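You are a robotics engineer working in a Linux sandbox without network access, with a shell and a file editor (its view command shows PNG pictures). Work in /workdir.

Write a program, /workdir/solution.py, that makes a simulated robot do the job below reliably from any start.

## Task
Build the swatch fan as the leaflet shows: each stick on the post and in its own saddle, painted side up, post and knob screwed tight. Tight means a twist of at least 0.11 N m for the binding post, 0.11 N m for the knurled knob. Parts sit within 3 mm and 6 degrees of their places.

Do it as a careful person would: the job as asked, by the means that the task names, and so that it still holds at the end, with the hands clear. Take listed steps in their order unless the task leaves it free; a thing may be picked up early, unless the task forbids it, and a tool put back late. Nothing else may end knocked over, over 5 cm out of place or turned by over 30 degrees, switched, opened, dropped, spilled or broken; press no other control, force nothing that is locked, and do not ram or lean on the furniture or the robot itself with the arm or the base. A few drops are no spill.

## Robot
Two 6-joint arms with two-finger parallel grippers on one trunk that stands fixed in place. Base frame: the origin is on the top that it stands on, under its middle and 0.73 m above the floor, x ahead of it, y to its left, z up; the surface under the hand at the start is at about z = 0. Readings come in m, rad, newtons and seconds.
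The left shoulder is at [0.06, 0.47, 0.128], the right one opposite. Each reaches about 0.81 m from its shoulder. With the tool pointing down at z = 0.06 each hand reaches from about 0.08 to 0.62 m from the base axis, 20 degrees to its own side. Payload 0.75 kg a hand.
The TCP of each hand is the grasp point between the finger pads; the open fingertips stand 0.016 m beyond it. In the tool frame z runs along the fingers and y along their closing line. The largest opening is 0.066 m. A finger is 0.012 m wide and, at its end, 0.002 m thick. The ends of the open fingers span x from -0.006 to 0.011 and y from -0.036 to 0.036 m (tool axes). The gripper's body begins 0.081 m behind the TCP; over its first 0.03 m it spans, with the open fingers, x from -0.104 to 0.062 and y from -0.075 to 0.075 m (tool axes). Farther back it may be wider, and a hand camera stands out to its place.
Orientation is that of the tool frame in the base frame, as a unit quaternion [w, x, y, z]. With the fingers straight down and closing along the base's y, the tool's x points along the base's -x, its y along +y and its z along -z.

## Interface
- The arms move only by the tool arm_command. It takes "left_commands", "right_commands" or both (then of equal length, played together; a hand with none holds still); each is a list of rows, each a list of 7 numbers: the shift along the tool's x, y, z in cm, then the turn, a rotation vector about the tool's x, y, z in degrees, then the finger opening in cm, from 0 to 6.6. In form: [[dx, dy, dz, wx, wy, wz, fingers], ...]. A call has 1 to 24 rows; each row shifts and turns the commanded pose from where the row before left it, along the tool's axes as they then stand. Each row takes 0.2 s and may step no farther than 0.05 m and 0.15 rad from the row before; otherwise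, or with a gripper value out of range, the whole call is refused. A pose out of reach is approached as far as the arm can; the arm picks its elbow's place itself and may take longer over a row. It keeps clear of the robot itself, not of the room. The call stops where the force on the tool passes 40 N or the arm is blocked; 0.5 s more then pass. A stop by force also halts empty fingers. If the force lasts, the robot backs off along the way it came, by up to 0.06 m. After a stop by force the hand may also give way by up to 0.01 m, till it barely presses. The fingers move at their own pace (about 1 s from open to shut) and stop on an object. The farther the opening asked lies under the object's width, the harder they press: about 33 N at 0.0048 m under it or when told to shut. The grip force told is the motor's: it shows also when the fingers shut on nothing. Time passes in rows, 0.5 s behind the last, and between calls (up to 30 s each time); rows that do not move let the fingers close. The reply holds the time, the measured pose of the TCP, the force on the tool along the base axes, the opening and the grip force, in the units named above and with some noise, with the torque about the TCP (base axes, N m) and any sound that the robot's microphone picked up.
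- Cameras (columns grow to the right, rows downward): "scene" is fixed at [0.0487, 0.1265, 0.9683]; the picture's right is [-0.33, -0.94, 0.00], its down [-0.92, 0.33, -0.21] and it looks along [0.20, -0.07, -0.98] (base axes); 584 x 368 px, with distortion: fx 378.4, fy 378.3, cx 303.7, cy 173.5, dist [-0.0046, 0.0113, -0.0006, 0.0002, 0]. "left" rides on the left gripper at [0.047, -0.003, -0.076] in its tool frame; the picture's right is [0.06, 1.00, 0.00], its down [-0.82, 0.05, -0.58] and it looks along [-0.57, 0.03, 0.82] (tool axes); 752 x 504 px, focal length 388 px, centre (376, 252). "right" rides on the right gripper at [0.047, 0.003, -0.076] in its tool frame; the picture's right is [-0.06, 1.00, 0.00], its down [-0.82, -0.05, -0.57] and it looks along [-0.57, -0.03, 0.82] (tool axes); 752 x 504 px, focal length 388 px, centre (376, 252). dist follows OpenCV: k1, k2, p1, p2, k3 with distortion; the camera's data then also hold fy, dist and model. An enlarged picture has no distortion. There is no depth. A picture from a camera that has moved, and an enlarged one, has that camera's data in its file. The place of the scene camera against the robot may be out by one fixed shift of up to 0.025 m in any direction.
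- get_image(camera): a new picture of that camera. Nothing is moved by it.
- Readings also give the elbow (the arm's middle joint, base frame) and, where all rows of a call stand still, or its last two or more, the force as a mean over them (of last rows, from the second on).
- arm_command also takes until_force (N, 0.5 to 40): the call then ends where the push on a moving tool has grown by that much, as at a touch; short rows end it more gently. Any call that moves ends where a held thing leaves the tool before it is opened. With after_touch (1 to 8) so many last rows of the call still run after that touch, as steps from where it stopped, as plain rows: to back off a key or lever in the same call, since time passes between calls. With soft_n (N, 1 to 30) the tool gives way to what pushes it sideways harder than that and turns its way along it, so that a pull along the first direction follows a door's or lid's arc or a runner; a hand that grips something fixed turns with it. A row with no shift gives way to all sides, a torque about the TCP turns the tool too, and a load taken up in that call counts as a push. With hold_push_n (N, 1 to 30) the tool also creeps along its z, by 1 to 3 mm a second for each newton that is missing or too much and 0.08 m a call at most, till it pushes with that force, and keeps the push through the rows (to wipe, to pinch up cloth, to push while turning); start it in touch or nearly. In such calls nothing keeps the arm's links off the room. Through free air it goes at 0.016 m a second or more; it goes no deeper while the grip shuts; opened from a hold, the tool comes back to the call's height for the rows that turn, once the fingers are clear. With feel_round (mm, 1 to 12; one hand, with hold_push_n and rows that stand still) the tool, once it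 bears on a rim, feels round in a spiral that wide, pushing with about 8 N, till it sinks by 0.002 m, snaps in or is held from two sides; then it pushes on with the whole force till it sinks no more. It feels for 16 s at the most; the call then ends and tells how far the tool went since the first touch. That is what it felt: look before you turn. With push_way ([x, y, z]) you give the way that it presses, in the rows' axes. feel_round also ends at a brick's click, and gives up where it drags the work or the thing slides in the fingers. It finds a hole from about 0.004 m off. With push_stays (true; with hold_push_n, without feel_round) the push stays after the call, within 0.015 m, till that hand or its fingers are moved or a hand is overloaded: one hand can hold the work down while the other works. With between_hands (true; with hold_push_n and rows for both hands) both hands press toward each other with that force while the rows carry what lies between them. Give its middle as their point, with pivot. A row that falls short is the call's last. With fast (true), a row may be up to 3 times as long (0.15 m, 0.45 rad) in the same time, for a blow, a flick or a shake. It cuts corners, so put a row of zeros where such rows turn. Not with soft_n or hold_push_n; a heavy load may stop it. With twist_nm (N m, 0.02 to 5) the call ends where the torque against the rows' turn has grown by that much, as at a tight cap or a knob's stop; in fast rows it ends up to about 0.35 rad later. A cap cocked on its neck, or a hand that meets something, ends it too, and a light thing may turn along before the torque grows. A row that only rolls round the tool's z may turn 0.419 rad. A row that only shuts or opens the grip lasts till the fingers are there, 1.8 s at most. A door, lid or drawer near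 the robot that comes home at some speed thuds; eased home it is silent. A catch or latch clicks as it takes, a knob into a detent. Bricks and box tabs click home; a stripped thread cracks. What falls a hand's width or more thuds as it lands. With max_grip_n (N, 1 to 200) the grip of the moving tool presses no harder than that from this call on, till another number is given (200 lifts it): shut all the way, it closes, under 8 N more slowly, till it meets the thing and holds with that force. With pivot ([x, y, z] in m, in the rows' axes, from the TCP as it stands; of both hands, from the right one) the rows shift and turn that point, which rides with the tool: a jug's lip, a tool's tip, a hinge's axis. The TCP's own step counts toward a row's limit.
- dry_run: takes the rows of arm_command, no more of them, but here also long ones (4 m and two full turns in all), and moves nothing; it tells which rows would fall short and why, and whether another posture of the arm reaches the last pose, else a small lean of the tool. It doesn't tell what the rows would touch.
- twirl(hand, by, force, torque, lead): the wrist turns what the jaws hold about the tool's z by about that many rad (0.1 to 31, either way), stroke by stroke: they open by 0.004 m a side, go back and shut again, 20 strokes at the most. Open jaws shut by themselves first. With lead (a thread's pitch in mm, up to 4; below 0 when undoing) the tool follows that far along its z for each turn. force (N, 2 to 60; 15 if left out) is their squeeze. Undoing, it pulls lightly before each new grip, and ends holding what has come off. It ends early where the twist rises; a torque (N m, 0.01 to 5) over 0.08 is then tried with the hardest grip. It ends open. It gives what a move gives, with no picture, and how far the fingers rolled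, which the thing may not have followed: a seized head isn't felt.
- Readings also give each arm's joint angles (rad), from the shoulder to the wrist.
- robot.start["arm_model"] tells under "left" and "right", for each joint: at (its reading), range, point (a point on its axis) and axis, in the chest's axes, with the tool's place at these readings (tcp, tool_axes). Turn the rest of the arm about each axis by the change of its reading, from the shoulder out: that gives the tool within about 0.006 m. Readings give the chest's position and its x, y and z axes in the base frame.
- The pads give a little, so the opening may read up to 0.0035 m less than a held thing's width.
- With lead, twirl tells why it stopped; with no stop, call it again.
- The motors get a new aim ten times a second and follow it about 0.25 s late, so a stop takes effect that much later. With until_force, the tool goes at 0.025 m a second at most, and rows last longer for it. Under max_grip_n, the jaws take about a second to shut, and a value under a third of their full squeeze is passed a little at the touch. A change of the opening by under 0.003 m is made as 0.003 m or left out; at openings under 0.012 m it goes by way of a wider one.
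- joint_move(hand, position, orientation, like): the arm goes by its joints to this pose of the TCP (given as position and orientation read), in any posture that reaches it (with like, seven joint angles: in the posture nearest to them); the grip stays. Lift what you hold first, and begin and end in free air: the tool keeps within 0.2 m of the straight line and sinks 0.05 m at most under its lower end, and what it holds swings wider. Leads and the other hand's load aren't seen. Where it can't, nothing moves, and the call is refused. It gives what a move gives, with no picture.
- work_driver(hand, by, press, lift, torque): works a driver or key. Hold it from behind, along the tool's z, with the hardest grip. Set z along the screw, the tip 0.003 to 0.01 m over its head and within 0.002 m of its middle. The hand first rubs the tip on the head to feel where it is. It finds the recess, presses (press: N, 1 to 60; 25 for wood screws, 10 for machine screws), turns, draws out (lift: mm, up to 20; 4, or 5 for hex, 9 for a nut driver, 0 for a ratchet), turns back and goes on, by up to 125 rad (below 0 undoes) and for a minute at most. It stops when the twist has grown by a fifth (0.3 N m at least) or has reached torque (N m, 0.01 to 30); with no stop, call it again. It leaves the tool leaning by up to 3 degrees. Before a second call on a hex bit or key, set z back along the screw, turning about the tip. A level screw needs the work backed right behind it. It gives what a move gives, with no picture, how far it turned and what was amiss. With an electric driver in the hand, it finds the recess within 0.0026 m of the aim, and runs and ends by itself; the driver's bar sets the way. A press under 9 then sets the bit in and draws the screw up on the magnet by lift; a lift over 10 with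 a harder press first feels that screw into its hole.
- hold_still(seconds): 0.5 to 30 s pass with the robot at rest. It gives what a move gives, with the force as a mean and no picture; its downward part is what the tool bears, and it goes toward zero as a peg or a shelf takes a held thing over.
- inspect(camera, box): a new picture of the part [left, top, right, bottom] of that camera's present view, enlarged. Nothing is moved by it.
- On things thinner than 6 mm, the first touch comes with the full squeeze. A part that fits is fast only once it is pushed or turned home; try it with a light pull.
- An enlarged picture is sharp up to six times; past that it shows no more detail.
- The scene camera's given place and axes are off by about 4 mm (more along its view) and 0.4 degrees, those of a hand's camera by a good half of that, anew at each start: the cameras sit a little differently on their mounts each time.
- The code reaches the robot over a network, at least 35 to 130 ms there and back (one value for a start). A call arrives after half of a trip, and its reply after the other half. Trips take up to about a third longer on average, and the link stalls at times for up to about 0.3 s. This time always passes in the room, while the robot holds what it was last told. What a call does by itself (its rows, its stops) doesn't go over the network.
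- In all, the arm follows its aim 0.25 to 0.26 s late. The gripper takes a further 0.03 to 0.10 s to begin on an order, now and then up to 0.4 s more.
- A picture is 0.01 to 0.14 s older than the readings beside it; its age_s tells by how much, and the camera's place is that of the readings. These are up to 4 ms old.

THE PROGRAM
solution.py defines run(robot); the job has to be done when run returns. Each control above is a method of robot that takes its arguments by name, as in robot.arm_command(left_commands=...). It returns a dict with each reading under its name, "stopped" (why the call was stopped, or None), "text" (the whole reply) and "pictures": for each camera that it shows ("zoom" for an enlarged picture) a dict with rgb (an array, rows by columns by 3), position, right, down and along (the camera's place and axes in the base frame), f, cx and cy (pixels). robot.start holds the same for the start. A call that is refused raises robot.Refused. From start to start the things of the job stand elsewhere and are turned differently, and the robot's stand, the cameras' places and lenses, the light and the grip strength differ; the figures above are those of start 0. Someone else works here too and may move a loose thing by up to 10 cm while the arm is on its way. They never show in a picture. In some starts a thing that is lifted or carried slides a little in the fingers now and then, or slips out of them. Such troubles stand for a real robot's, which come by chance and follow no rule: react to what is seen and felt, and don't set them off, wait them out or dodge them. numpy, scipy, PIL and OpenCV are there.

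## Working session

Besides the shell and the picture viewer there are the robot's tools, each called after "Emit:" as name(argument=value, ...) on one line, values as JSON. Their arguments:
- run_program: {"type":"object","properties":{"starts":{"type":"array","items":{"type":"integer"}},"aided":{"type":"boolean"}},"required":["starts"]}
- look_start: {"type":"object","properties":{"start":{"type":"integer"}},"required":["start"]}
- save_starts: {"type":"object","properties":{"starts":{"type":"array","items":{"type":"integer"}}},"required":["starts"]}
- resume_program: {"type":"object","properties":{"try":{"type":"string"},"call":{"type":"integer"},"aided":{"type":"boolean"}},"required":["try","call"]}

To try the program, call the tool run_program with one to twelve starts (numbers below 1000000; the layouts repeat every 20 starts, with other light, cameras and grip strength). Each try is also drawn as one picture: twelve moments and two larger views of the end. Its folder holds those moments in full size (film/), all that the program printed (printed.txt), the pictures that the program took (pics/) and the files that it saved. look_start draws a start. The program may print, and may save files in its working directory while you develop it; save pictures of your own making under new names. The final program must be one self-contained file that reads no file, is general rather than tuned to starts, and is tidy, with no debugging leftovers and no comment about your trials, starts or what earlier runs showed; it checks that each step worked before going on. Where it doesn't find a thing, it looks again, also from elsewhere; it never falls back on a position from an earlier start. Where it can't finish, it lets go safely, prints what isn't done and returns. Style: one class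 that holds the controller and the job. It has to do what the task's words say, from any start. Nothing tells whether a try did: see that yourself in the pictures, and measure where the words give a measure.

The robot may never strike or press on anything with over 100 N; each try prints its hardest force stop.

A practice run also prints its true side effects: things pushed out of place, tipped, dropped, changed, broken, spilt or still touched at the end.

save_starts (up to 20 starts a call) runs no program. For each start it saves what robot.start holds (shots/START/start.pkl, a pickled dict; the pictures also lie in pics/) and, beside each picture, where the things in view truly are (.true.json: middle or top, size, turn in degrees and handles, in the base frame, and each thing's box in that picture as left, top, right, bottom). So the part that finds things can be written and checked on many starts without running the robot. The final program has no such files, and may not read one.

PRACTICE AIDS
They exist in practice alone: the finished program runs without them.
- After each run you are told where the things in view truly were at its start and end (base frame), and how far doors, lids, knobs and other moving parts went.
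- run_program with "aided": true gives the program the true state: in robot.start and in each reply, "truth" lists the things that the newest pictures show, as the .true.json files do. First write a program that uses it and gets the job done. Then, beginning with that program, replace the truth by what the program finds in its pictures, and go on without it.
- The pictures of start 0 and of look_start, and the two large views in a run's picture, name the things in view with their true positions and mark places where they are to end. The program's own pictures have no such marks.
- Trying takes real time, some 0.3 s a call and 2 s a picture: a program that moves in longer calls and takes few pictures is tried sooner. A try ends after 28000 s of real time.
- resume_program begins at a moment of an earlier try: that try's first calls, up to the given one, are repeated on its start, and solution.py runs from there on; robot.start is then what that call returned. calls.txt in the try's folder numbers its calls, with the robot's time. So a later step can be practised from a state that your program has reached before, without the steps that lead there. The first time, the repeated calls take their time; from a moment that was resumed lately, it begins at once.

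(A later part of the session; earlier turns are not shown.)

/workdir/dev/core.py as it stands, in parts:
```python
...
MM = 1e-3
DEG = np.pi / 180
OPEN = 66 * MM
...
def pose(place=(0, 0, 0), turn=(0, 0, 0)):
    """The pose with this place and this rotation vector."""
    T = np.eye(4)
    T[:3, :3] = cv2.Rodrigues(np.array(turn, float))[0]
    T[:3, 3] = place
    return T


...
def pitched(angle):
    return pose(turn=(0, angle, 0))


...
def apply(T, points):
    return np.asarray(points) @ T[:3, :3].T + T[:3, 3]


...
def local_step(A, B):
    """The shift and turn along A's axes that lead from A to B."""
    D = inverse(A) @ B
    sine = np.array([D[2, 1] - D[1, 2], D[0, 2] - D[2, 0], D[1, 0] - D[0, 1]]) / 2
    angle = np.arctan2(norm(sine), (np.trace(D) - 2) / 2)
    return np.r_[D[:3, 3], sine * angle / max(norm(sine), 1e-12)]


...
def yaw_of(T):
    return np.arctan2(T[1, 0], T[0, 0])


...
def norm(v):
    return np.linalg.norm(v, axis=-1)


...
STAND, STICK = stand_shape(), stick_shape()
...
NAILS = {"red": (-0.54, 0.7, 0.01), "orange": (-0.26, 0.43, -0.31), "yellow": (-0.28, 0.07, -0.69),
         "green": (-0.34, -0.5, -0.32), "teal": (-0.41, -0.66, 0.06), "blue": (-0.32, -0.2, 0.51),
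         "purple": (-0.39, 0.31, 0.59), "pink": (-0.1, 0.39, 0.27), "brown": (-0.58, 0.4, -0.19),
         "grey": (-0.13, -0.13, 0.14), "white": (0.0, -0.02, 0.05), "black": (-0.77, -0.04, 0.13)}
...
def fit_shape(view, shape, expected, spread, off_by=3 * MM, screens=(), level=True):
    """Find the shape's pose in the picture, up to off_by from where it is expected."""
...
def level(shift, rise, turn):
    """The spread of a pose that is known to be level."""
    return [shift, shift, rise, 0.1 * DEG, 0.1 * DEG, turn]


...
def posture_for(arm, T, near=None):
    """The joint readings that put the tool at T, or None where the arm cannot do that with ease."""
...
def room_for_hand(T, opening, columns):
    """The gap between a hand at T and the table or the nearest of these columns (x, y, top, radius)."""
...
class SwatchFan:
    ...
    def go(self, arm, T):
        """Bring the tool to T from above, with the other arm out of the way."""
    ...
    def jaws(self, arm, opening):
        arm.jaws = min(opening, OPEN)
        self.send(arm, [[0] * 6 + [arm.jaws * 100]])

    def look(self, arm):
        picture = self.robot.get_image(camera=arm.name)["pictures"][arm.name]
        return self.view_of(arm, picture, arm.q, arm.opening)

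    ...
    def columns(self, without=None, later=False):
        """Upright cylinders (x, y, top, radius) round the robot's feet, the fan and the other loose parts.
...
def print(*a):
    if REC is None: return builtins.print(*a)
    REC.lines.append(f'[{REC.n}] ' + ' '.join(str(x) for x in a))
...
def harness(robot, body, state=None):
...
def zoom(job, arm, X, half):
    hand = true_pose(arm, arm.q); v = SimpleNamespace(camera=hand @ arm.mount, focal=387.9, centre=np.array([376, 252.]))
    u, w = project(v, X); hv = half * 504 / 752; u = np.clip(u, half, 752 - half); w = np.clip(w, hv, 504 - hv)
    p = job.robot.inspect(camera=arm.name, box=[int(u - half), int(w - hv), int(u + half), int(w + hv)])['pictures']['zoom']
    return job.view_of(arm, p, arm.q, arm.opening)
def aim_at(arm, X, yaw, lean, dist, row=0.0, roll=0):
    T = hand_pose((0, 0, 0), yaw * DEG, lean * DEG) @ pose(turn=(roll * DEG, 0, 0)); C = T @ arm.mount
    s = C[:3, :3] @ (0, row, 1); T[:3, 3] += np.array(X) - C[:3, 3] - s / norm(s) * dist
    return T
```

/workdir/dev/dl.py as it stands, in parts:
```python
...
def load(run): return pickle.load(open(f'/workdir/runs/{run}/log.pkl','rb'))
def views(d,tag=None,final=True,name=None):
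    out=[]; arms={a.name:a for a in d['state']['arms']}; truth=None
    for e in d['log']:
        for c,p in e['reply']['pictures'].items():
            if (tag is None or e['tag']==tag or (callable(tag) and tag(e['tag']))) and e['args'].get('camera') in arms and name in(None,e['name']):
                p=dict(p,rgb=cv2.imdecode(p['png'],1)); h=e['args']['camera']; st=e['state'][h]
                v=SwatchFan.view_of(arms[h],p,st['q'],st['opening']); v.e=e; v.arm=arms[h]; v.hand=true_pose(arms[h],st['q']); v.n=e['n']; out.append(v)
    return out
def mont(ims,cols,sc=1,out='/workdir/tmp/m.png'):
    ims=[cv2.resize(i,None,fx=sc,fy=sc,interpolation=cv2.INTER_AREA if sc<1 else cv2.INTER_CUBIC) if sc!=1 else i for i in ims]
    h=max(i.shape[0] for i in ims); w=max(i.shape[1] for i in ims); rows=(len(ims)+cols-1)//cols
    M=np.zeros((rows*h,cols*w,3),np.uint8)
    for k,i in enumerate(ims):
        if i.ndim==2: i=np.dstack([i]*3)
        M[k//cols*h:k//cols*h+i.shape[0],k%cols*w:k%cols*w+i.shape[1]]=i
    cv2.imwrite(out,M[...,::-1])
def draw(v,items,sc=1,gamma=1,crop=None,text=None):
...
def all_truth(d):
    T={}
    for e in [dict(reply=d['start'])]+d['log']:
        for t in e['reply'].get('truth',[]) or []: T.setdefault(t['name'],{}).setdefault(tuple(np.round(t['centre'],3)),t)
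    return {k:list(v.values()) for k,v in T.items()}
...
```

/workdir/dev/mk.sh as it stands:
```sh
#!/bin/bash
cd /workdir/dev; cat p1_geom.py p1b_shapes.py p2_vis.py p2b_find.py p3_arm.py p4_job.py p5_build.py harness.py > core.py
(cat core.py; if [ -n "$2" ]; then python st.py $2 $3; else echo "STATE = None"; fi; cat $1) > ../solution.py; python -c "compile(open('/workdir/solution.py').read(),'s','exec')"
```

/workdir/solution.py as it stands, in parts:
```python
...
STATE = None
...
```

```bash
cd /workdir/dev && sed -n '/def thread/,/def screw/p' p5_old.py
```

```text
    def thread(self, plan, held):
        """Lower the held part over the stud or the post as far as it goes; gives the stand's pose."""
        arm, stand = plan.arm, self.stand
        turn = at(yaw=yaw_of(inverse(stand) @ plan.place))
        tip, seat = STUD_TOP if plan.shape is POST else POST_TOP, FAN[plan.name][1][2, 3]

        def goal(height):
            return stand @ at(z=height) @ turn @ inverse(held)

        def observe(off_by=3 * MM):
            nonlocal stand, held
            self.check_grip(plan)
            stand, part = self.sight(plan, stand, arm.hand @ held, off_by)
            held = inverse(arm.hand) @ part
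            return local_step(stand @ turn, part)

        self.go(arm, goal(max(tip + 12 * MM, 75 * MM)))
        observe(10 * MM)
        if plan.shape is POST:
            self.line(arm, goal(tip + 12 * MM))
            observe()
        for _ in range(5):
            for _ in range(4):
                self.line(arm, goal(tip + 2.5 * MM))
                self.settle(arm, goal(tip + 2.5 * MM))
                if norm(observe()[:2]) < 0.9 * MM:
                    break
            self.line(arm, goal(tip - 8 * MM), pace=0.002)
            miss = observe()
            if norm(miss[:2]) < 1.6 * MM and miss[2] < tip - (1.5 if plan.name in SCREWS else 4) * MM:
                break
            self.line(arm, at(z=10 * MM) @ arm.hand)
        else:
            raise Setback(f"the {plan.name} does not go on")
        if plan.name not in SCREWS:
            for _ in range(4):
                height = seat - min(0, lowest_corner(inverse(held)))
                self.touch_down(arm, goal(height - 1 * MM), 15)
                miss = observe()
                if miss[2] < height + 2.5 * MM and abs(miss[5]) < 1 * DEG:
                    break
        self.carried = None
        return stand

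    def regrip(self, plan):
        """Open, turn the wrist back and centre the fingers on the part that is being screwed."""
        arm = plan.arm
        self.jaws(arm, plan.opening)
        self.roll(arm, -STROKE_END, 0.41)
        T = arm.hand @ inverse(SCREW_GRIP)
        for _ in range(3):
            fit = fit_shape(self.look(arm), plan.shape, T, level(2 * MM, 2 * MM, 0.1 * DEG), 4 * MM)
            T, miss = fit.T, local_step(fit.T @ SCREW_GRIP, arm.hand)
            print('  regrip', round(fit.score, 2), miss / U6, (T[:3, 3] - self.stand[:3, 3]) / MM)  #D
            REC.log[-1]['fits'] = [(plan.name, fit.T)]  #D
            if fit.score < 0.35:
                raise Setback(f"the {plan.name} is not on its thread")
            if norm(miss[:3] * (1, 1, 0.5)) < 1.2 * MM:
                break
            self.settle(arm, at(*T[:3, 3], yaw_of(T)) @ SCREW_GRIP)

    def turn_on(self, arm):
        """Turn on by a small step; gives the torque that the wrist then exerts."""
        self.roll(arm, arm.spin * arm.aim[5] + 0.05, 0.1)
        return arm.twist

    def screw(self, plan):
```

View /workdir/tmp/m.png

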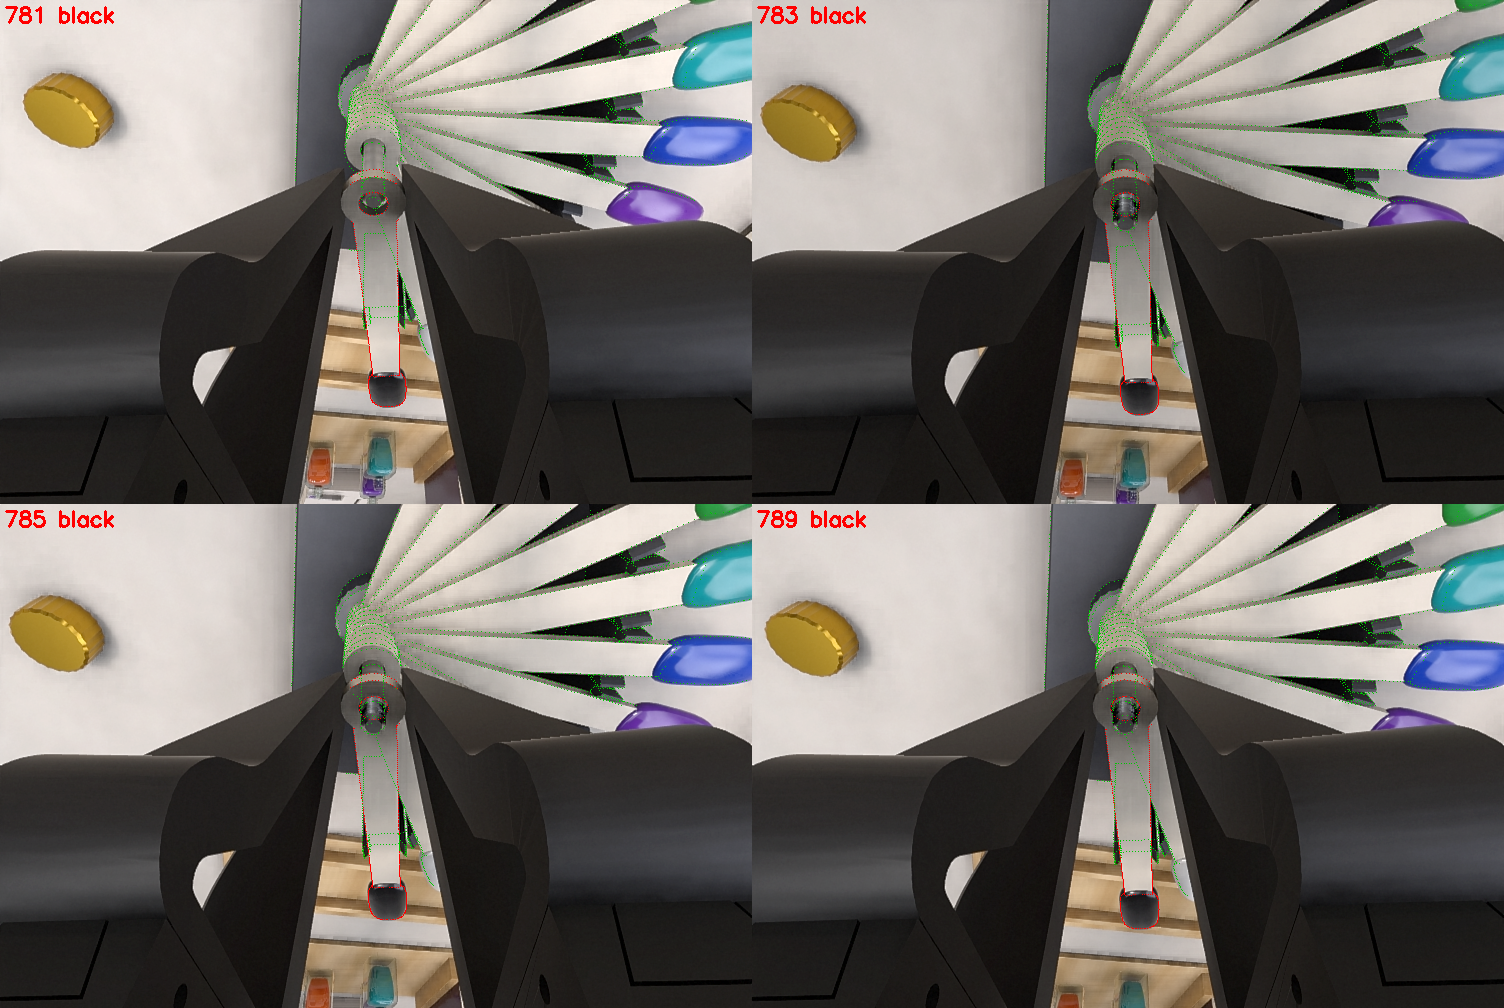

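```bash
cd /workdir/dev && for r in 028_start6 028_start8 028_start9 028_start11 028_start12 030_start2; do echo $r; grep -h -e "sight black" -e "place black" ../runs/$r/out.txt | tail -4 | sed 's/   */ /g' | cut -c1-150; done
```

```text
028_start6
[637] sight black part 0.56 115 [-0. -0.03 -0.09 0.04 -0.12 0.05] fan 0.46 888 [-0.15 -0.17 -0.28 -0.02 0.06 0.01] rel [ 0.65 -0.37 0.16 0.43 0.02] z 
[639] sight black part 0.61 114 [-0.05 0.04 -0.04 -0. -0.29 -0.08] fan 0.46 873 [-0.04 0.09 0.4 0.03 -0. 0.09] rel [-0.24 -0.25 0.02 0.32 -0.07] z 61.
[643] sight black part 0.6 122 [-0.14 -0.52 -0.92 0.2 -0.12 -0.05] fan 0.5 1490 [ 0.12 -0.19 -0.17 -0.06 0.08 -0.09] rel [-0.37 -0.68 0.29 -0.08 0.05]
[643] place black [-0.3 -0.68 -0.75 0.29 -0.08 0.05]
028_start8
[654] sight black part 0.6 282 [ 0.05 0.01 0.18 -0.1 -0.23 0.01] fan 0.4 1465 [ 0.06 -0.18 -0.3 0.03 -0.03 0.2 ] rel [ 0.8 0.32 -0.15 0.59 -0.03] z 73
[656] sight black part 0.68 280 [-0.14 -0. -0.06 -0.04 -0.27 0. ] fan 0.41 1455 [-0.1 0.38 -0.28 0. -0.02 -0.05] rel [-0.5 0.49 -0.19 0.43 0.3 ] z 62.
[660] sight black part 0.65 340 [-0.35 0.77 -0.88 -0.36 -0.6 -0.68] fan 0.49 2055 [ 0.2 -0.16 0.01 -0.03 0.04 -0.13] rel [-0.6 0.57 -0.32 -0.58 -0.55]
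[660] place black [-0.53 0.57 -0.88 -0.32 -0.58 -0.55]
028_start9
[580] sight black part 0.57 266 [ 0.01 -0.01 0.01 0.01 1.29 -0.06] fan 0.45 1469 [ 0.13 0.34 0.07 -0.02 -0. -0.11] rel [1.14 0.2 0.01 1.96 0.27] z 72.
[582] sight black part 0.64 273 [-0.17 -0.03 0.25 -0.1 1.32 -0.03] fan 0.44 1448 [-0.18 -0.05 -0.03 -0.04 0.02 -0.01] rel [-0.61 0.06 -0.03 2.37 0.2 ]
[586] sight black part 0.64 271 [-0.63 0.24 -0.85 -0.22 -0.48 0.2 ] fan 0.53 2159 [ 0.22 -0.02 -0.12 -0.06 0.03 -0.03] rel [-0.72 -0. -0.18 -0.44 0.23
[586] place black [-0.65 -0. -0.73 -0.18 -0.44 0.23]
028_start11
[587] sight black part 0.68 192 [ 0.1 -0.01 0.25 0.01 -0.57 -0. ] fan 0.52 1225 [ 0.14 0.15 -0.02 -0. -0. 0.03] rel [-0.58 0.04 0.41 0.81 -0.07] z 69.
[589] sight black part 0.68 188 [ 0.13 -0.01 0.32 0.01 -0.78 -0.28] fan 0.52 1234 [-0.15 -0.38 -0.01 0.02 -0. 0.05] rel [-0.64 0.09 0.21 0.72 0.11] z 
[593] sight black part 0.73 220 [-0.72 -0.25 -0.68 0.15 0.94 0.23] fan 0.54 1819 [-0.31 0.15 -0.05 0.02 -0.01 -0.03] rel [-0.59 0.04 0.13 0.92 0.26] z
[593] place black [-0.52 0.04 -0.63 0.13 0.92 0.26]
028_start12
[592] sight black part 0.73 191 [ 0.05 0.01 0. -0.01 -0.66 -0.01] fan 0.54 1165 [ 0. 0.24 -0.09 -0.01 0.03 0. ] rel [-0.28 0.03 0.23 0.24 -0.06] z 71.
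[594] sight black part 0.72 193 [-0.01 0.01 -0.11 -0. -0.33 -0.02] fan 0.53 1191 [-0.17 0.07 0.27 0.01 -0. 0.01] rel [ 0.05 0.55 -0.05 0.76 0.11] z 61
[598] sight black part 0.7 219 [ 0.47 0.13 -0.78 -0.02 0.59 -0.32] fan 0.55 1856 [ 0.14 -0.38 -0.37 -0.1 0.09 -0.04] rel [ 0.09 -0.03 0.09 0.67 -0.29]
[598] place black [ 0.16 -0.03 -0.41 0.09 0.67 -0.29]
030_start2
[665] sight black 0.62 slid [ 0.04 -0.01 -0.11 -0.04 -0.11 0.01] rel [ 0.04 -0.34 -1.8 -0.08 -0.07 -0.02]
[667] sight black 0.63 slid [ 0.02 0.02 -0.1 0.09 -0.05 -0.01] rel [ 0.21 -0.39 -5.9 0.06 -0.06 -0.05]
[669] sight black 0.56 slid [ 2.99 0.02 1.67 -0.05 -3.93 -0.08] rel [ 3.39 -0.46 -17.61 0.16 -3.83 -0.06]
[673] place black 0.62 [-0.26 0.35 -0.84 -0.15 -0.66 -0.66]
```

```bash
cd /workdir/dev && cat > t32.py <<'EOF'
import re,sys,glob,numpy as np
np.set_printoptions(precision=1,suppress=True)
N="red orange yellow green teal blue purple pink brown grey white black collar".split()
tot=0
for f in sorted(glob.glob(f'/workdir/runs/{sys.argv[1]}_start*/out.txt')):
    seq={}; cur=None
    for l in open(f):
        if ' gripped ' in l: cur=[]; seq[(l.split()[2],l.split()[0])]=cur
        m=re.search(r'sight (\w+) ([\d.]+) slid \[(.*)\] rel \[(.*)\]',l)
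        if m and cur is not None: cur.append(np.array(m[4].split(),float))
    for (n,k),s in seq.items():
        if n in N and s:
            tot+=1
            if len(sys.argv)>2 or any(-13.5<r[2]<-8.5 for r in s[-4:]) or len(s)>9: print(f[-16:-8],n,k,' '.join(f'({r[0]:.1f},{r[1]:.1f},{r[2]:.0f})' for r in s[1:]))
print(tot)
EOF
python t32.py 030 | cut -c1-420
```

```text
0_start1 green [365] (0.9,-0.3,2) (0.7,0.0,2) (-0.5,-1.4,-2) (-0.3,0.8,2) (0.1,-0.2,2) (0.2,-0.3,-2) (0.3,-0.1,-3) (0.4,-0.1,-3) (0.7,-0.4,2) (-0.2,0.2,-2) (-0.0,0.0,-2) (0.0,-0.0,-2) (-0.8,-0.0,2) (0.2,-0.6,2) (-0.6,0.0,-2) (-0.6,-0.1,-2) (-0.6,-0.1,-2) (-0.5,-0.2,2) (0.6,0.7,-4) (1.1,-0.3,-9) (0.5,-0.8,-11) (0.5,-0.8,-11) (0.5,-0.3,-10)
0_start1 green [518] (0.1,-0.2,3) (0.5,-0.4,-4) (1.3,0.6,-10) (0.5,-0.5,-43)
0_start1 pink [695] (-0.4,0.2,1) (0.8,0.6,-5) (0.8,-0.8,-10) (1.4,0.5,-34)
0_start1 black [829] (-0.3,-0.4,1) (-1.2,0.4,-3) (-1.4,0.3,-12) (-1.4,0.4,-11) (-1.3,0.3,-11) (-1.3,0.3,-11)
_start10 green [357] (0.1,0.6,1) (0.4,0.8,-5) (1.0,1.0,-8) (0.4,-0.5,-11) (0.4,-0.9,-11) (0.5,-0.9,-11)
_start10 green [452] (0.1,0.1,1) (-0.1,-0.0,-2) (0.2,-0.0,-3) (0.5,0.5,-6) (1.4,1.2,-9) (0.5,-0.2,-43)
_start10 black [768] (0.3,0.6,2) (0.6,0.1,-3) (0.6,0.1,-12) (0.4,0.2,-11) (0.4,0.2,-12) (0.3,0.2,-11)
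_start10 black [852] (-0.1,-0.0,2) (0.4,0.2,-3) (0.5,0.1,-12) (0.4,0.2,-12) (1.8,0.3,-11) (0.5,0.2,-12)
_start10 black [935] (0.3,0.1,1) (1.0,-0.8,-7) (1.0,-0.8,-12) (0.8,-0.6,-12) (0.7,-0.3,-12) (0.5,-0.3,-12)
_start13 blue [428] (-0.3,0.3,2) (0.4,0.8,-6) (1.0,-0.3,-10) (1.7,-0.1,-9) (1.6,0.8,-38)
_start13 brown [543] (0.5,-0.2,2) (0.8,0.0,-3) (1.2,-1.0,-10) (0.4,-0.0,-27)
_start13 black [634] (0.8,0.1,2) (0.4,-0.1,2) (0.3,0.5,-2) (0.5,0.5,-2) (0.5,0.5,-2) (-0.3,0.3,1) (0.3,0.5,-2) (0.3,0.4,-2) (0.2,0.4,-2) (0.5,-0.1,2) (1.1,-0.6,-5) (-0.1,0.1,3) (0.1,0.5,-2) (0.1,0.6,-2) (-0.0,0.6,-2) (0.1,0.0,2) (-0.5,0.2,-2) (-0.5,0.3,-2) (-0.5,0.2,-2) (-0.3,-0.4,1) (-0.1,0.4,-2) (-0.1,0.5,-2) (-0.2,0.5,-2) (0.2,0.0,3) (-1.0,0.4,-2) (-1.1,0.6,-2) (-1.1,0.6,-2) (0.1,-0.3,3) (-0.3,0.6,-2) (-0.4,0.6,-2
_start14 orange [310] (-0.8,-0.2,2) (-0.2,-0.2,2) (-0.4,-0.6,-2) (-0.4,-0.7,-2) (-0.4,-0.7,-2) (-0.4,0.2,2) (0.0,0.1,-3) (0.2,-0.0,-3) (0.5,-0.0,-3) (1.1,-0.4,-11) (2.4,0.8,-11) (0.5,-0.1,-50)
_start14 teal [433] (-0.6,0.6,2) (0.4,0.3,2) (0.1,0.5,-5) (1.4,-0.5,-11) (1.3,1.2,-11) (0.8,-0.6,-39)
_start14 blue [472] (0.1,0.6,1) (0.1,-0.6,-4) (1.4,-0.7,-11) (0.5,1.0,-11) (0.8,0.1,-37)
_start14 black [644] (-0.2,0.4,2) (0.3,-0.2,-5) (-0.0,0.5,-10) (-0.1,0.6,-10) (-0.1,0.6,-10) (-0.1,0.6,-10)
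_start18 orange [240] (0.2,0.2,2) (-0.2,-0.2,-2) (-0.0,-0.2,-2) (0.2,-0.1,-3) (0.1,0.4,2) (0.1,-0.2,-3) (0.2,-0.2,-3) (0.5,-0.2,-6) (0.5,-0.3,-49)
_start18 teal [386] (-0.4,0.1,2) (0.5,-0.1,-4) (1.1,0.8,-10) (1.2,0.9,-11) (1.3,0.9,-10) (1.3,0.8,-10)
_start18 teal [478] (-0.3,0.6,2) (0.1,0.1,-4) (1.1,-1.1,-10) (1.4,0.3,-10) (1.6,0.3,-10) (1.8,0.5,-11)
_start18 purple [629] (-0.1,0.3,1) (1.2,-0.1,-4) (2.2,0.1,-11) (1.8,0.5,-31)
_start18 collar [829] (0.2,0.0,2) (0.4,-0.5,-4) (-0.0,0.6,-9) (-0.2,1.1,-9) (-0.5,0.6,-9) (-0.1,0.5,-9)
0_start2 orange [284] (0.0,0.2,1) (-0.5,0.6,-2) (-0.5,0.7,-2) (-0.5,0.6,-2) (-0.1,-0.1,1) (-0.9,-0.8,-1) (-0.9,-0.7,-2) (-1.1,-0.8,-2) (0.1,0.5,3) (-0.7,-0.1,-2) (-0.2,-0.1,-2) (-0.1,-0.1,-3) (-0.2,-0.2,1) (-0.3,-0.3,-2) (-0.2,0.0,-3) (0.3,0.3,-6) (0.1,0.4,-48)
0_start7 purple [480] (-0.5,-0.4,2) (0.3,-0.1,-4) (1.1,-0.3,-11) (1.2,-0.5,-11) (1.5,0.1,-11) (1.6,0.6,-11)
0_start7 pink [609] (-0.4,1.1,2) (-0.4,-0.6,2) (-0.5,0.3,-2) (-0.5,0.2,-2) (-0.4,0.2,-2) (-0.5,-0.1,2) (-0.2,-0.8,-2) (-0.2,-0.8,-2) (-0.1,-0.9,-2) (0.2,-0.9,1) (0.5,0.1,1) (0.5,-0.0,-4) (1.9,0.1,-31)
0_start7 white [738] (0.3,-0.1,2) (1.2,-0.7,-3) (0.1,-0.2,3) (1.1,-0.7,-2) (1.3,-0.7,-2) (0.6,-0.4,2) (1.4,-0.6,-3) (0.0,-0.2,3) (1.0,-0.2,-2) (1.2,-0.2,-3) (1.5,-0.3,-21)
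100
```

```bash
cd /workdir/dev && cat > t33.py <<'EOF'
from dl import *
d=load('030_start10')
for n in (779,781,783,789):
    e=d['log'][n-1]
    print(n,[t for t in e['reply']['truth'] if t['name'] in('binding post',) or t['centre'][2]>0.066])
EOF
python t33.py; cat t29.py
```

```text
779 [{'name': 'swatch stick', 'centre': [0.258, -0.095, 0.086], 'size': [0.136, 0.017, 0.005], 'yaw': -75.0, 'tilt': 1, 'foot_top_z': [0.082, 0.09]}, {'name': 'binding post', 'centre': [0.242, -0.038, 0.046], 'size': [0.025, 0.025, 0.068], 'yaw': 155.0, 'tilt': 0, 'foot_top_z': [0.012, 0.08]}]
781 [{'name': 'swatch stick', 'centre': [0.258, -0.095, 0.081], 'size': [0.136, 0.017, 0.005], 'yaw': -75.0, 'tilt': 1, 'foot_top_z': [0.077, 0.085]}, {'name': 'binding post', 'centre': [0.242, -0.038, 0.046], 'size': [0.025, 0.025, 0.068], 'yaw': 155.0, 'tilt': 0, 'foot_top_z': [0.012, 0.08]}]
783 [{'name': 'swatch stick', 'centre': [0.258, -0.095, 0.074], 'size': [0.136, 0.017, 0.005], 'yaw': -75.0, 'tilt': 0, 'foot_top_z': [0.071, 0.077]}, {'name': 'binding post', 'centre': [0.242, -0.038, 0.046], 'size': [0.025, 0.025, 0.068], 'yaw': 155.0, 'tilt': 0, 'foot_top_z': [0.012, 0.08]}]
789 [{'name': 'swatch stick', 'centre': [0.258, -0.095, 0.072], 'size': [0.136, 0.017, 0.005], 'yaw': -75.0, 'tilt': 2, 'foot_top_z': [0.067, 0.077]}, {'name': 'binding post', 'centre': [0.242, -0.038, 0.046], 'size': [0.025, 0.025, 0.068], 'yaw': 155.0, 'tilt': 0, 'foot_top_z': [0.012, 0.08]}]
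from dl import *
import glob
rows=[]
for r in sorted(glob.glob('/workdir/runs/02[78]_start*')) if len(sys.argv)<2 else [x for a in sys.argv[1:] for x in sorted(glob.glob(f'/workdir/runs/{a}_start*'))]:
    d=load(r.split('/')[-1]); L=d['log']; arms={a.name:a for a in d['state']['arms']}
    S=[i for i,e in enumerate(L) if len(e.get('fits',[]))==2]
    for i,k in zip(S,S[1:]):
        if k-i!=2 or L[i]['fits'][0][0]!=L[k]['fits'][0][0]: continue
        name=L[i]['fits'][0][0]; tip=20 if name=='post' else 80
        A,B=[inverse(L[j]['fits'][1][1])@L[j]['fits'][0][1] for j in (i,k)]
        if not tip<A[2,3]*1e3<tip+5 or len(L[i+1]['args'].get(L[i]['args']['camera']+'_commands',[]))<5: continue
        h=L[i]['args']['camera']; H0,H1=[true_pose(arms[h],L[j]['state'][h]['q']) for j in (i,k)]
        R=at(yaw=-yaw_of(H0@FINGERS_DOWN)); F=L[i]['fits'][1][1]
        a=(R[:3,:3]@F[:3,:3]@(A[:3,3]*[1,1,0]))[:2]*1e3; b=(R[:3,:3]@F[:3,:3]@(B[:3,3]*[1,1,0]))[:2]*1e3; dh=R[:3,:3]@(H1[:3,3]-H0[:3,3])*1e3
        f=L[i+1]['reply'][h+'_ft_force'][2]
        rows.append((r[-11:].strip('/'),L[i]['n'],name,h[0],*a,A[2,3]*1e3-tip,*dh,*b,B[2,3]*1e3-tip,f,round(np.arctan2(-H0[:2,2]@R[0,:2]*-1,-H0[2,2])/DEG)))
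pickle.dump(rows,open('ins.pkl','wb'))
X=np.array([r[4:] for r in rows]); st=np.array([r[2] not in SCREWS for r in rows]); caught=X[:,8]>-4.5
print(len(rows),'sticks',st.sum(),'caught',(st&caught).sum())
ok=st&~caught
print('ok mean',X[ok].mean(0),'\nstd',X[ok].std(0))
for r,c,s in zip(rows,caught,st):
    if c or not s: print(*r[:4],np.array(r[4:]).round(1))
```

```bash
cd /workdir/dev && cat > t34.py <<'EOF'
from dl import *
d=load('030_start10'); v=[v for v in views(d) if v.n==783][0]
P=v.e['fits'][0][1]; F=v.e['fits'][1][1]
eye=v.camera[:3,3]; ray=(P[:3,3]-eye); 
P2=pose(ray/ray[2]*2.8*MM)@P@pitched(1.5*DEG)
print(norm(ray),ray/norm(ray),local_step(P,P2)/U, F[2,3])
ims=[]
for T in (None,P,P2):
    im=draw(v,[(STICK,T)] if T is not None else [],5,0.8); ims.append(im[150*5:430*5,320*5:425*5])
mont(ims,3,1)
EOF
python t34.py
```

```text
0.10147622901408766 [ 0.13 -0.6  -0.79] [-2.1   0.12  2.85 -0.    1.5   0.  ] 9.632890620118277e-05
```

View /workdir/tmp/m.png

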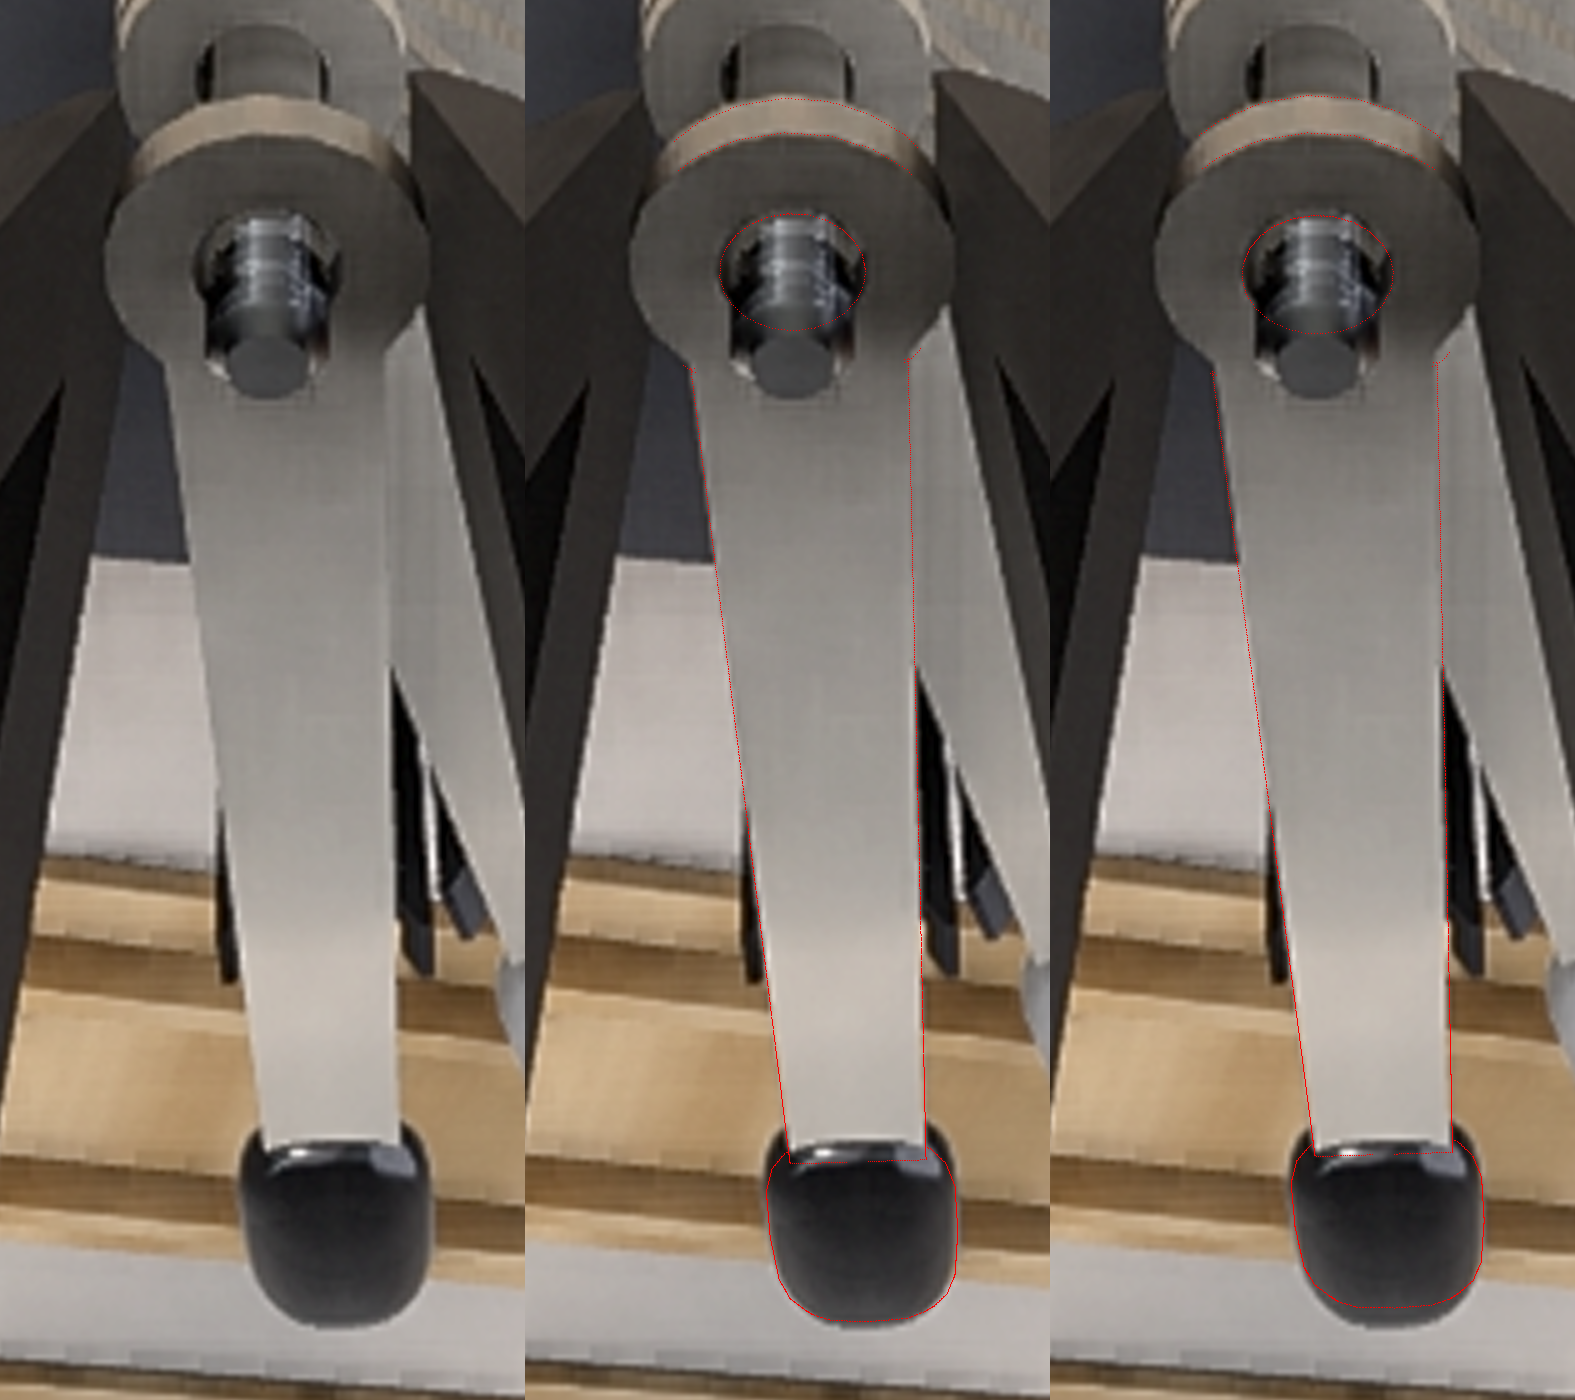

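```bash
cd /workdir/dev && python - <<'EOF'
from dl import *
d=load('030_start10'); T=all_truth(d)
for k in ('fan stand','stick rest','spacer collar','knurled knob','binding post'): print(k,T[k][:2])
print(T['swatch stick'][:3])
EOF
grep -h "table at" ../runs/030*/out.txt | awk '{printf "%s/%s ", $4,$6}'; echo; for s in 1 2 7 10 13 14 18; do grep -h "locate" ../runs/030_start$s/out.txt | grep -v -e post -e knob -e collar | awk '{s+=$NF;n++; printf "%s ", $NF} END{print "| mean",s/n}'; done; for s in 1 2 7 10 13 14 18; do grep -h " place " ../runs/030_start$s/out.txt | grep -v plan | sed 's/\[ */[/g; s/  */ /g; s/\[//g' | awk '{printf "%s ", $7} END{print ""}'; done
```

```text
fan stand [{'name': 'fan stand', 'centre': [0.275, -0.035, 0.032], 'size': [0.176, 0.116, 0.064], 'yaw': -90.0, 'tilt': 0, 'foot_top_z': [0.0, 0.064]}, {'name': 'fan stand', 'centre': [0.273, -0.038, 0.032], 'size': [0.176, 0.116, 0.064], 'yaw': -87.0, 'tilt': 0, 'foot_top_z': [0.0, 0.064]}]
stick rest [{'name': 'stick rest', 'centre': [0.291, 0.216, 0.008], 'size': [0.11, 0.215, 0.015], 'yaw': -99.0, 'tilt': 0, 'foot_top_z': [0.0, 0.015]}, {'name': 'stick rest', 'centre': [0.285, -0.251, 0.008], 'size': [0.11, 0.215, 0.015], 'yaw': -91.0, 'tilt': 0, 'foot_top_z': [0.0, 0.015]}]
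spacer collar [{'name': 'spacer collar', 'centre': [0.227, 0.093, 0.005], 'size': [0.022, 0.022, 0.009], 'yaw': 21.0, 'tilt': 0, 'foot_top_z': [0.0, 0.009]}]
knurled knob [{'name': 'knurled knob', 'centre': [0.31, 0.089, 0.007], 'size': [0.026, 0.026, 0.014], 'yaw': 101.0, 'tilt': 0, 'foot_top_z': [0.0, 0.014]}, {'name': 'knurled knob', 'centre': [0.311, 0.089, 0.007], 'size': [0.026, 0.026, 0.014], 'yaw': 102.0, 'tilt': 0, 'foot_top_z': [0.0, 0.014]}]
binding post [{'name': 'binding post', 'centre': [0.101, -0.003, 0.008], 'size': [0.025, 0.025, 0.068], 'yaw': 125.0, 'tilt': 100, 'foot_top_z': [-0.011, 0.028]}, {'name': 'binding post', 'centre': [0.101, -0.002, 0.009], 'size': [0.025, 0.025, 0.068], 'yaw': 119.0, 'tilt': 100, 'foot_top_z': [-0.011, 0.029]}]
[{'name': 'swatch stick', 'centre': [0.268, -0.253, 0.018], 'size': [0.136, 0.017, 0.005], 'yaw': -90.0, 'tilt': 0, 'foot_top_z': [0.015, 0.02]}, {'name': 'swatch stick', 'centre': [0.31, 0.215, 0.018], 'size': [0.136, 0.017, 0.005], 'yaw': 80.0, 'tilt': 0, 'foot_top_z': [0.015, 0.02]}, {'name': 'swatch stick', 'centre': [0.373, -0.255, 0.018], 'size': [0.136, 0.017, 0.005], 'yaw': -90.0, 'tilt': 0, 'foot_top_z': [0.015, 0.02]}]
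2.5/-0.6 2.9/1.4 2.0/0.9 2.6/-1.1 2.2/-1.6 2.3/0.4 2.8/1.6 2.7/1.1 3.4/2.3 1.5/1.0 1.7/1.4 1.2/-2.9 1.4/-1.4 1.6/1.1 -0.1/-1.8 1.8/0.9 2.8/1.6 1.2/1.2 1.3/0.1 1.1/-2.4 1.7/0.7 1.0/0.3 1.8/-0.4 1.9/1.6 1.2/-2.1 1.4/-1.6 0.7/-0.7 1.5/-0.9 3.2/2.5 1.9/1.4 1.6/0.2 0.5/-0.7 3.6/-1.7 4.1/2.8 3.0/2.6 1.8/1.0 1.3/0.3 2.8/1.5 1.6/1.2 
14.6 14.8 14.3 15.1 14.3 15.0 13.8 13.9 14.7 15.0 15.0 15.1 14.2 14.6 13.0 13.3 14.6 14.4 13.0 13.8 -1.3 -1.1 14.4 14.6 -1.8 -1.6 13.6 13.6 13.6 13.4 13.2 13.5 | mean 12.2062
14.0 14.4 14.4 14.8 13.5 13.9 15.0 15.1 12.7 13.4 14.5 14.5 14.1 14.2 15.0 15.5 14.4 14.5 14.3 14.7 14.0 14.8 14.4 14.3 | mean 14.35
13.1 13.9 14.3 15.1 12.8 13.8 13.6 14.0 13.3 13.6 13.9 14.4 13.2 13.6 13.1 13.7 14.3 15.0 13.6 14.3 14.3 14.7 14.1 14.6 13.6 13.5 | mean 13.9
13.4 13.7 14.5 14.9 12.7 12.6 14.2 14.3 14.3 14.3 13.6 13.9 13.4 13.7 13.5 13.4 13.5 14.0 -2.2 -2.9 14.0 13.4 14.0 14.3 13.9 14.3 13.7 12.9 12.8 13.0 13.1 12.9 | mean 12.6594
13.3 13.8 13.4 13.7 13.1 13.2 13.0 13.0 13.1 13.5 13.9 14.1 12.9 13.2 13.7 13.4 13.2 13.2 13.1 13.6 12.8 12.9 12.4 12.1 13.0 13.0 13.1 12.3 | mean 13.1786
13.6 13.6 14.3 14.3 14.2 13.7 14.2 14.0 12.9 12.9 14.0 14.2 12.6 13.2 14.3 14.9 13.5 13.9 14.0 14.4 13.2 14.2 13.6 13.7 12.6 12.4 -3.0 -2.4 | mean 12.5357
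14.3 14.6 12.9 12.9 14.3 14.6 11.6 12.4 -1.7 -2.1 14.6 15.3 12.7 13.1 13.2 13.7 12.8 13.5 -1.7 -1.6 12.1 12.5 14.4 14.8 12.8 13.3 14.9 13.7 13.5 14.1 11.9 11.9 | mean 11.5406
0.36 -0.29 -0.61 -0.35 -0.74 -0.24 -1.07 -0.31 -0.18 0.13 -0.33 -0.88 -0.77 -0.76 0.61 
0.68 -0.96 -0.11 -0.65 -0.01 -0.72 -0.25 -0.71 -0.03 -0.58 -0.06 -0.6 -0.84 -0.32 0.58 
0.91 -0.83 -0.6 -0.75 -0.77 -0.79 -0.65 -0.69 -0.73 -0.94 -0.78 -0.66 -0.53 0.01 0.25 
0.57 -0.73 -0.8 -0.74 -0.71 -0.92 -1.11 -0.61 -0.76 -0.92 -1.12 -1.15 
0.59 -0.66 -0.86 -0.29 -0.68 -0.61 -0.58 -0.58 -0.91 -0.55 -1.05 -0.94 -0.91 -0.59 0.52 
0.6 -1.01 -0.75 -0.8 -0.75 -0.89 -0.8 -0.99 -0.7 -0.59 -1.05 -1.03 -0.88 -0.21 0.9 
0.4 -0.36 -0.58 -0.17 -0.6 -0.49 -0.77 -0.64 -0.6 -0.66 -0.81 -0.75 -0.74 
```

```bash
cd /workdir/dev && cat e3.py | head -30; cat > e12.py <<'EOF'
def body(job, rec):
    arm = job.arms[0]; job.jaws(arm, OPEN)
    for n, p in job.loose.items(): print(n, p.T[:3, 3], yaw_of(p.T) / DEG)
    sticks = [p.T for n, p in job.loose.items() if n in NAILS and p.T[1, 3] > 0.05]
    for T in (max(sticks, key=lambda T: T[0, 3]), min(sticks, key=lambda T: T[0, 3])):
      for x in (110, 0):
        X = apply(T, (x * MM, 0, 2 * MM))
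        for yaw, lean in ((0, 35), (0, 0), (180, 0), (90, -25), (-90, -25), (90, -40), (-90, -40), (0, -35), (180, -35)):
            if x == 0 and lean != 35: continue
            G = aim_at(arm, X, yaw_of(T) / DEG + yaw, lean, 0.17, -0.1)
            if posture_for(arm, G) is None or room_for_hand(G, OPEN, job.columns()) < 0.005: continue
            job.go(arm, G); v = job.look(arm); rec.log[-1]['fits'] = [('red', T)]
            zoom(job, arm, X, 65); rec.log[-1]['fits'] = [('red', T)]
def run(robot): harness(robot, body, STATE)
EOF
./mk.sh e12.py cal0 cal
```

```text
def body(job, rec):
    L,R=job.arms; W=job.stand@inverse(at(0.245,0.065)); arm=L; U=np.repeat([MM,DEG],3)
    P=W@at(.14,.286,0,-18*DEG)@at(-0.034,-0.003)@LYING
    yaw=yaw_of(P@inverse(LYING)); G=0.050
    def tips(P,z): 
        g=apply(P,(0,0,G)); return hand_pose((g[0],g[1],z),yaw_of(P@inverse(LYING)))@inverse(FINGERTIP)
    def tz(): return round((arm.hand@FINGERTIP)[2,3]*1e3,1)
    job.travel(arm,posture_for(arm,tips(P,0.13))); job.line(arm,at(-0.012)@tips(P,0.06)); job.jaws(arm,OPEN)
    rec.tag='lying'; v=job.look(arm); f=fit_shape(v,POST,at(z=.003)@P,[3*MM,4*MM,4*MM,4*DEG,.5*DEG,.1*DEG],5*MM); print('post',f.score,local_step(P,f.T)/U); P=f.T
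    job.jaws(arm,0.022)
    job.line(arm,tips(P,0.014)); job.settle(arm,tips(P,0.012),1.5*MM)
    print(job.touch_down(arm,tips(P,-0.001)),tz(),rec.last['left_ft_force']); z=tz()*MM
    job.line(arm,tips(P,z+0.0008)); print(tz(),rec.last['left_ft_force'])
    rec.tag='grip'; job.look(arm)
    print(job.jaws(arm,0.0,max_grip_n=4),arm.opening,arm.squeeze); job.look(arm); rec.marks['grip']=(72+rec.n,pickle.dumps(state_of(job)))
    T0=arm.hand.copy(); u=at(yaw=yaw)[:3,0]
    for a in (25,50,75,90):
        T=pose(-u*0.045*(1-np.cos(a*DEG))+[0,0,0.05*np.sin(a*DEG)+(0.02 if a==90 else 0)])@T0
        print(a,job.line(arm,T),arm.opening,arm.squeeze); job.look(arm)
    rec.tag='light'
    for n in (2,1):
        print(n,job.send(arm,[[0]*6+[0.0]]*5,max_grip_n=n),arm.opening,arm.squeeze); job.look(arm)
    print(job.send(arm,[[0,0,-.8,0,0,0,0.0],[0,0,.8,0,0,0,0.0]]*3),arm.opening,arm.squeeze); job.look(arm)
def run(robot): harness(robot, body, STATE)call 72
```

Emit:
resume_program(try="010_start0", call=72, aided=true)

```text
start 0: the program ran to its end; ended at 254 s after 114 calls; force stops 0; side effects: none; picture: runs/031_start0/film.png
truly, at the start (base frame, m): swatch stick middle [0.25, -0.166, 0.018], turned -74.0 degrees; swatch stick middle [0.35, 0.322, 0.018], turned 83.0 degrees; swatch stick middle [0.352, -0.139, 0.018], turned -74.0 degrees; swatch stick middle [0.245, 0.333, 0.018], turned 83.0 degrees; swatch stick middle [0.181, -0.184, 0.018], turned -76.0 degrees; swatch stick middle [0.384, 0.319, 0.018], turned 84.0 degrees; swatch stick middle [0.282, -0.157, 0.018], turned -76.0 degrees; swatch stick middle [0.279, 0.329, 0.018], turned 84.0 degrees; swatch stick middle [0.216, -0.175, 0.018], turned -75.0 degrees; swatch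 stick middle [0.417, 0.316, 0.018], turned 85.0 degrees; swatch stick middle [0.313, 0.326, 0.018], turned 85.0 degrees; swatch stick middle [0.317, -0.148, 0.018], turned -75.0 degrees; spacer collar middle [0.435, 0.037, 0.005], turned -106.0 degrees; binding post middle [0.14, 0.286, 0.009], turned 63.0 degrees; knurled knob middle [0.415, 0.192, 0.007], turned 21.0 degrees; fan stand middle [0.275, 0.065, 0.032], turned -90.0 degrees
truly, at the end (base frame, m): swatch stick middle [0.25, -0.166, 0.018], turned -74.0 degrees; swatch stick middle [0.35, 0.322, 0.018], turned 83.0 degrees; swatch stick middle [0.352, -0.139, 0.018], turned -74.0 degrees; swatch stick middle [0.245, 0.333, 0.018], turned 83.0 degrees; swatch stick middle [0.181, -0.184, 0.018], turned -76.0 degrees; swatch stick middle [0.384, 0.319, 0.018], turned 84.0 degrees; swatch stick middle [0.282, -0.157, 0.018], turned -76.0 degrees; swatch stick middle [0.279, 0.329, 0.018], turned 84.0 degrees; swatch stick middle [0.216, -0.175, 0.018], turned -75.0 degrees; swatch stick middle [0.417, 0.316, 0.018], turned 85.0 degrees; swatch stick middle [0.313, 0.326, 0.018], turned 85.0 degrees; swatch stick middle [0.317, -0.148, 0.018], turned -75.0 degrees; spacer collar middle [0.435, 0.037, 0.005], turned -106.0 degrees; binding post middle [0.14, 0.286, 0.009], turned 63.0 degrees; knurled knob middle [0.415, 0.192, 0.007], turned 21.0 degrees; fan stand middle [0.275, 0.065, 0.032], turned -90.0 degrees
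built 0 [] calls 114 cpu 2
```

```bash
cd /workdir/dev && cat > t35.py <<'EOF'
from dl import *
d=load('031_start0'); V=views(d); ims=[]
for a,z in zip(V[::2],V[1::2]):
    f=fit_shape(a,STICK,a.e['fits'][0][1],level(5*MM,4*MM,4*DEG),10*MM)
    ims.append(draw(z,[(STICK,f.T)],1,0.8,text=f'{z.n} {f.score:.2f} {f.T[2,3]*1e3:.1f}'))
print(len(ims)); mont(ims[:12],3,0.75)
EOF
python t35.py
```

```text
18
```

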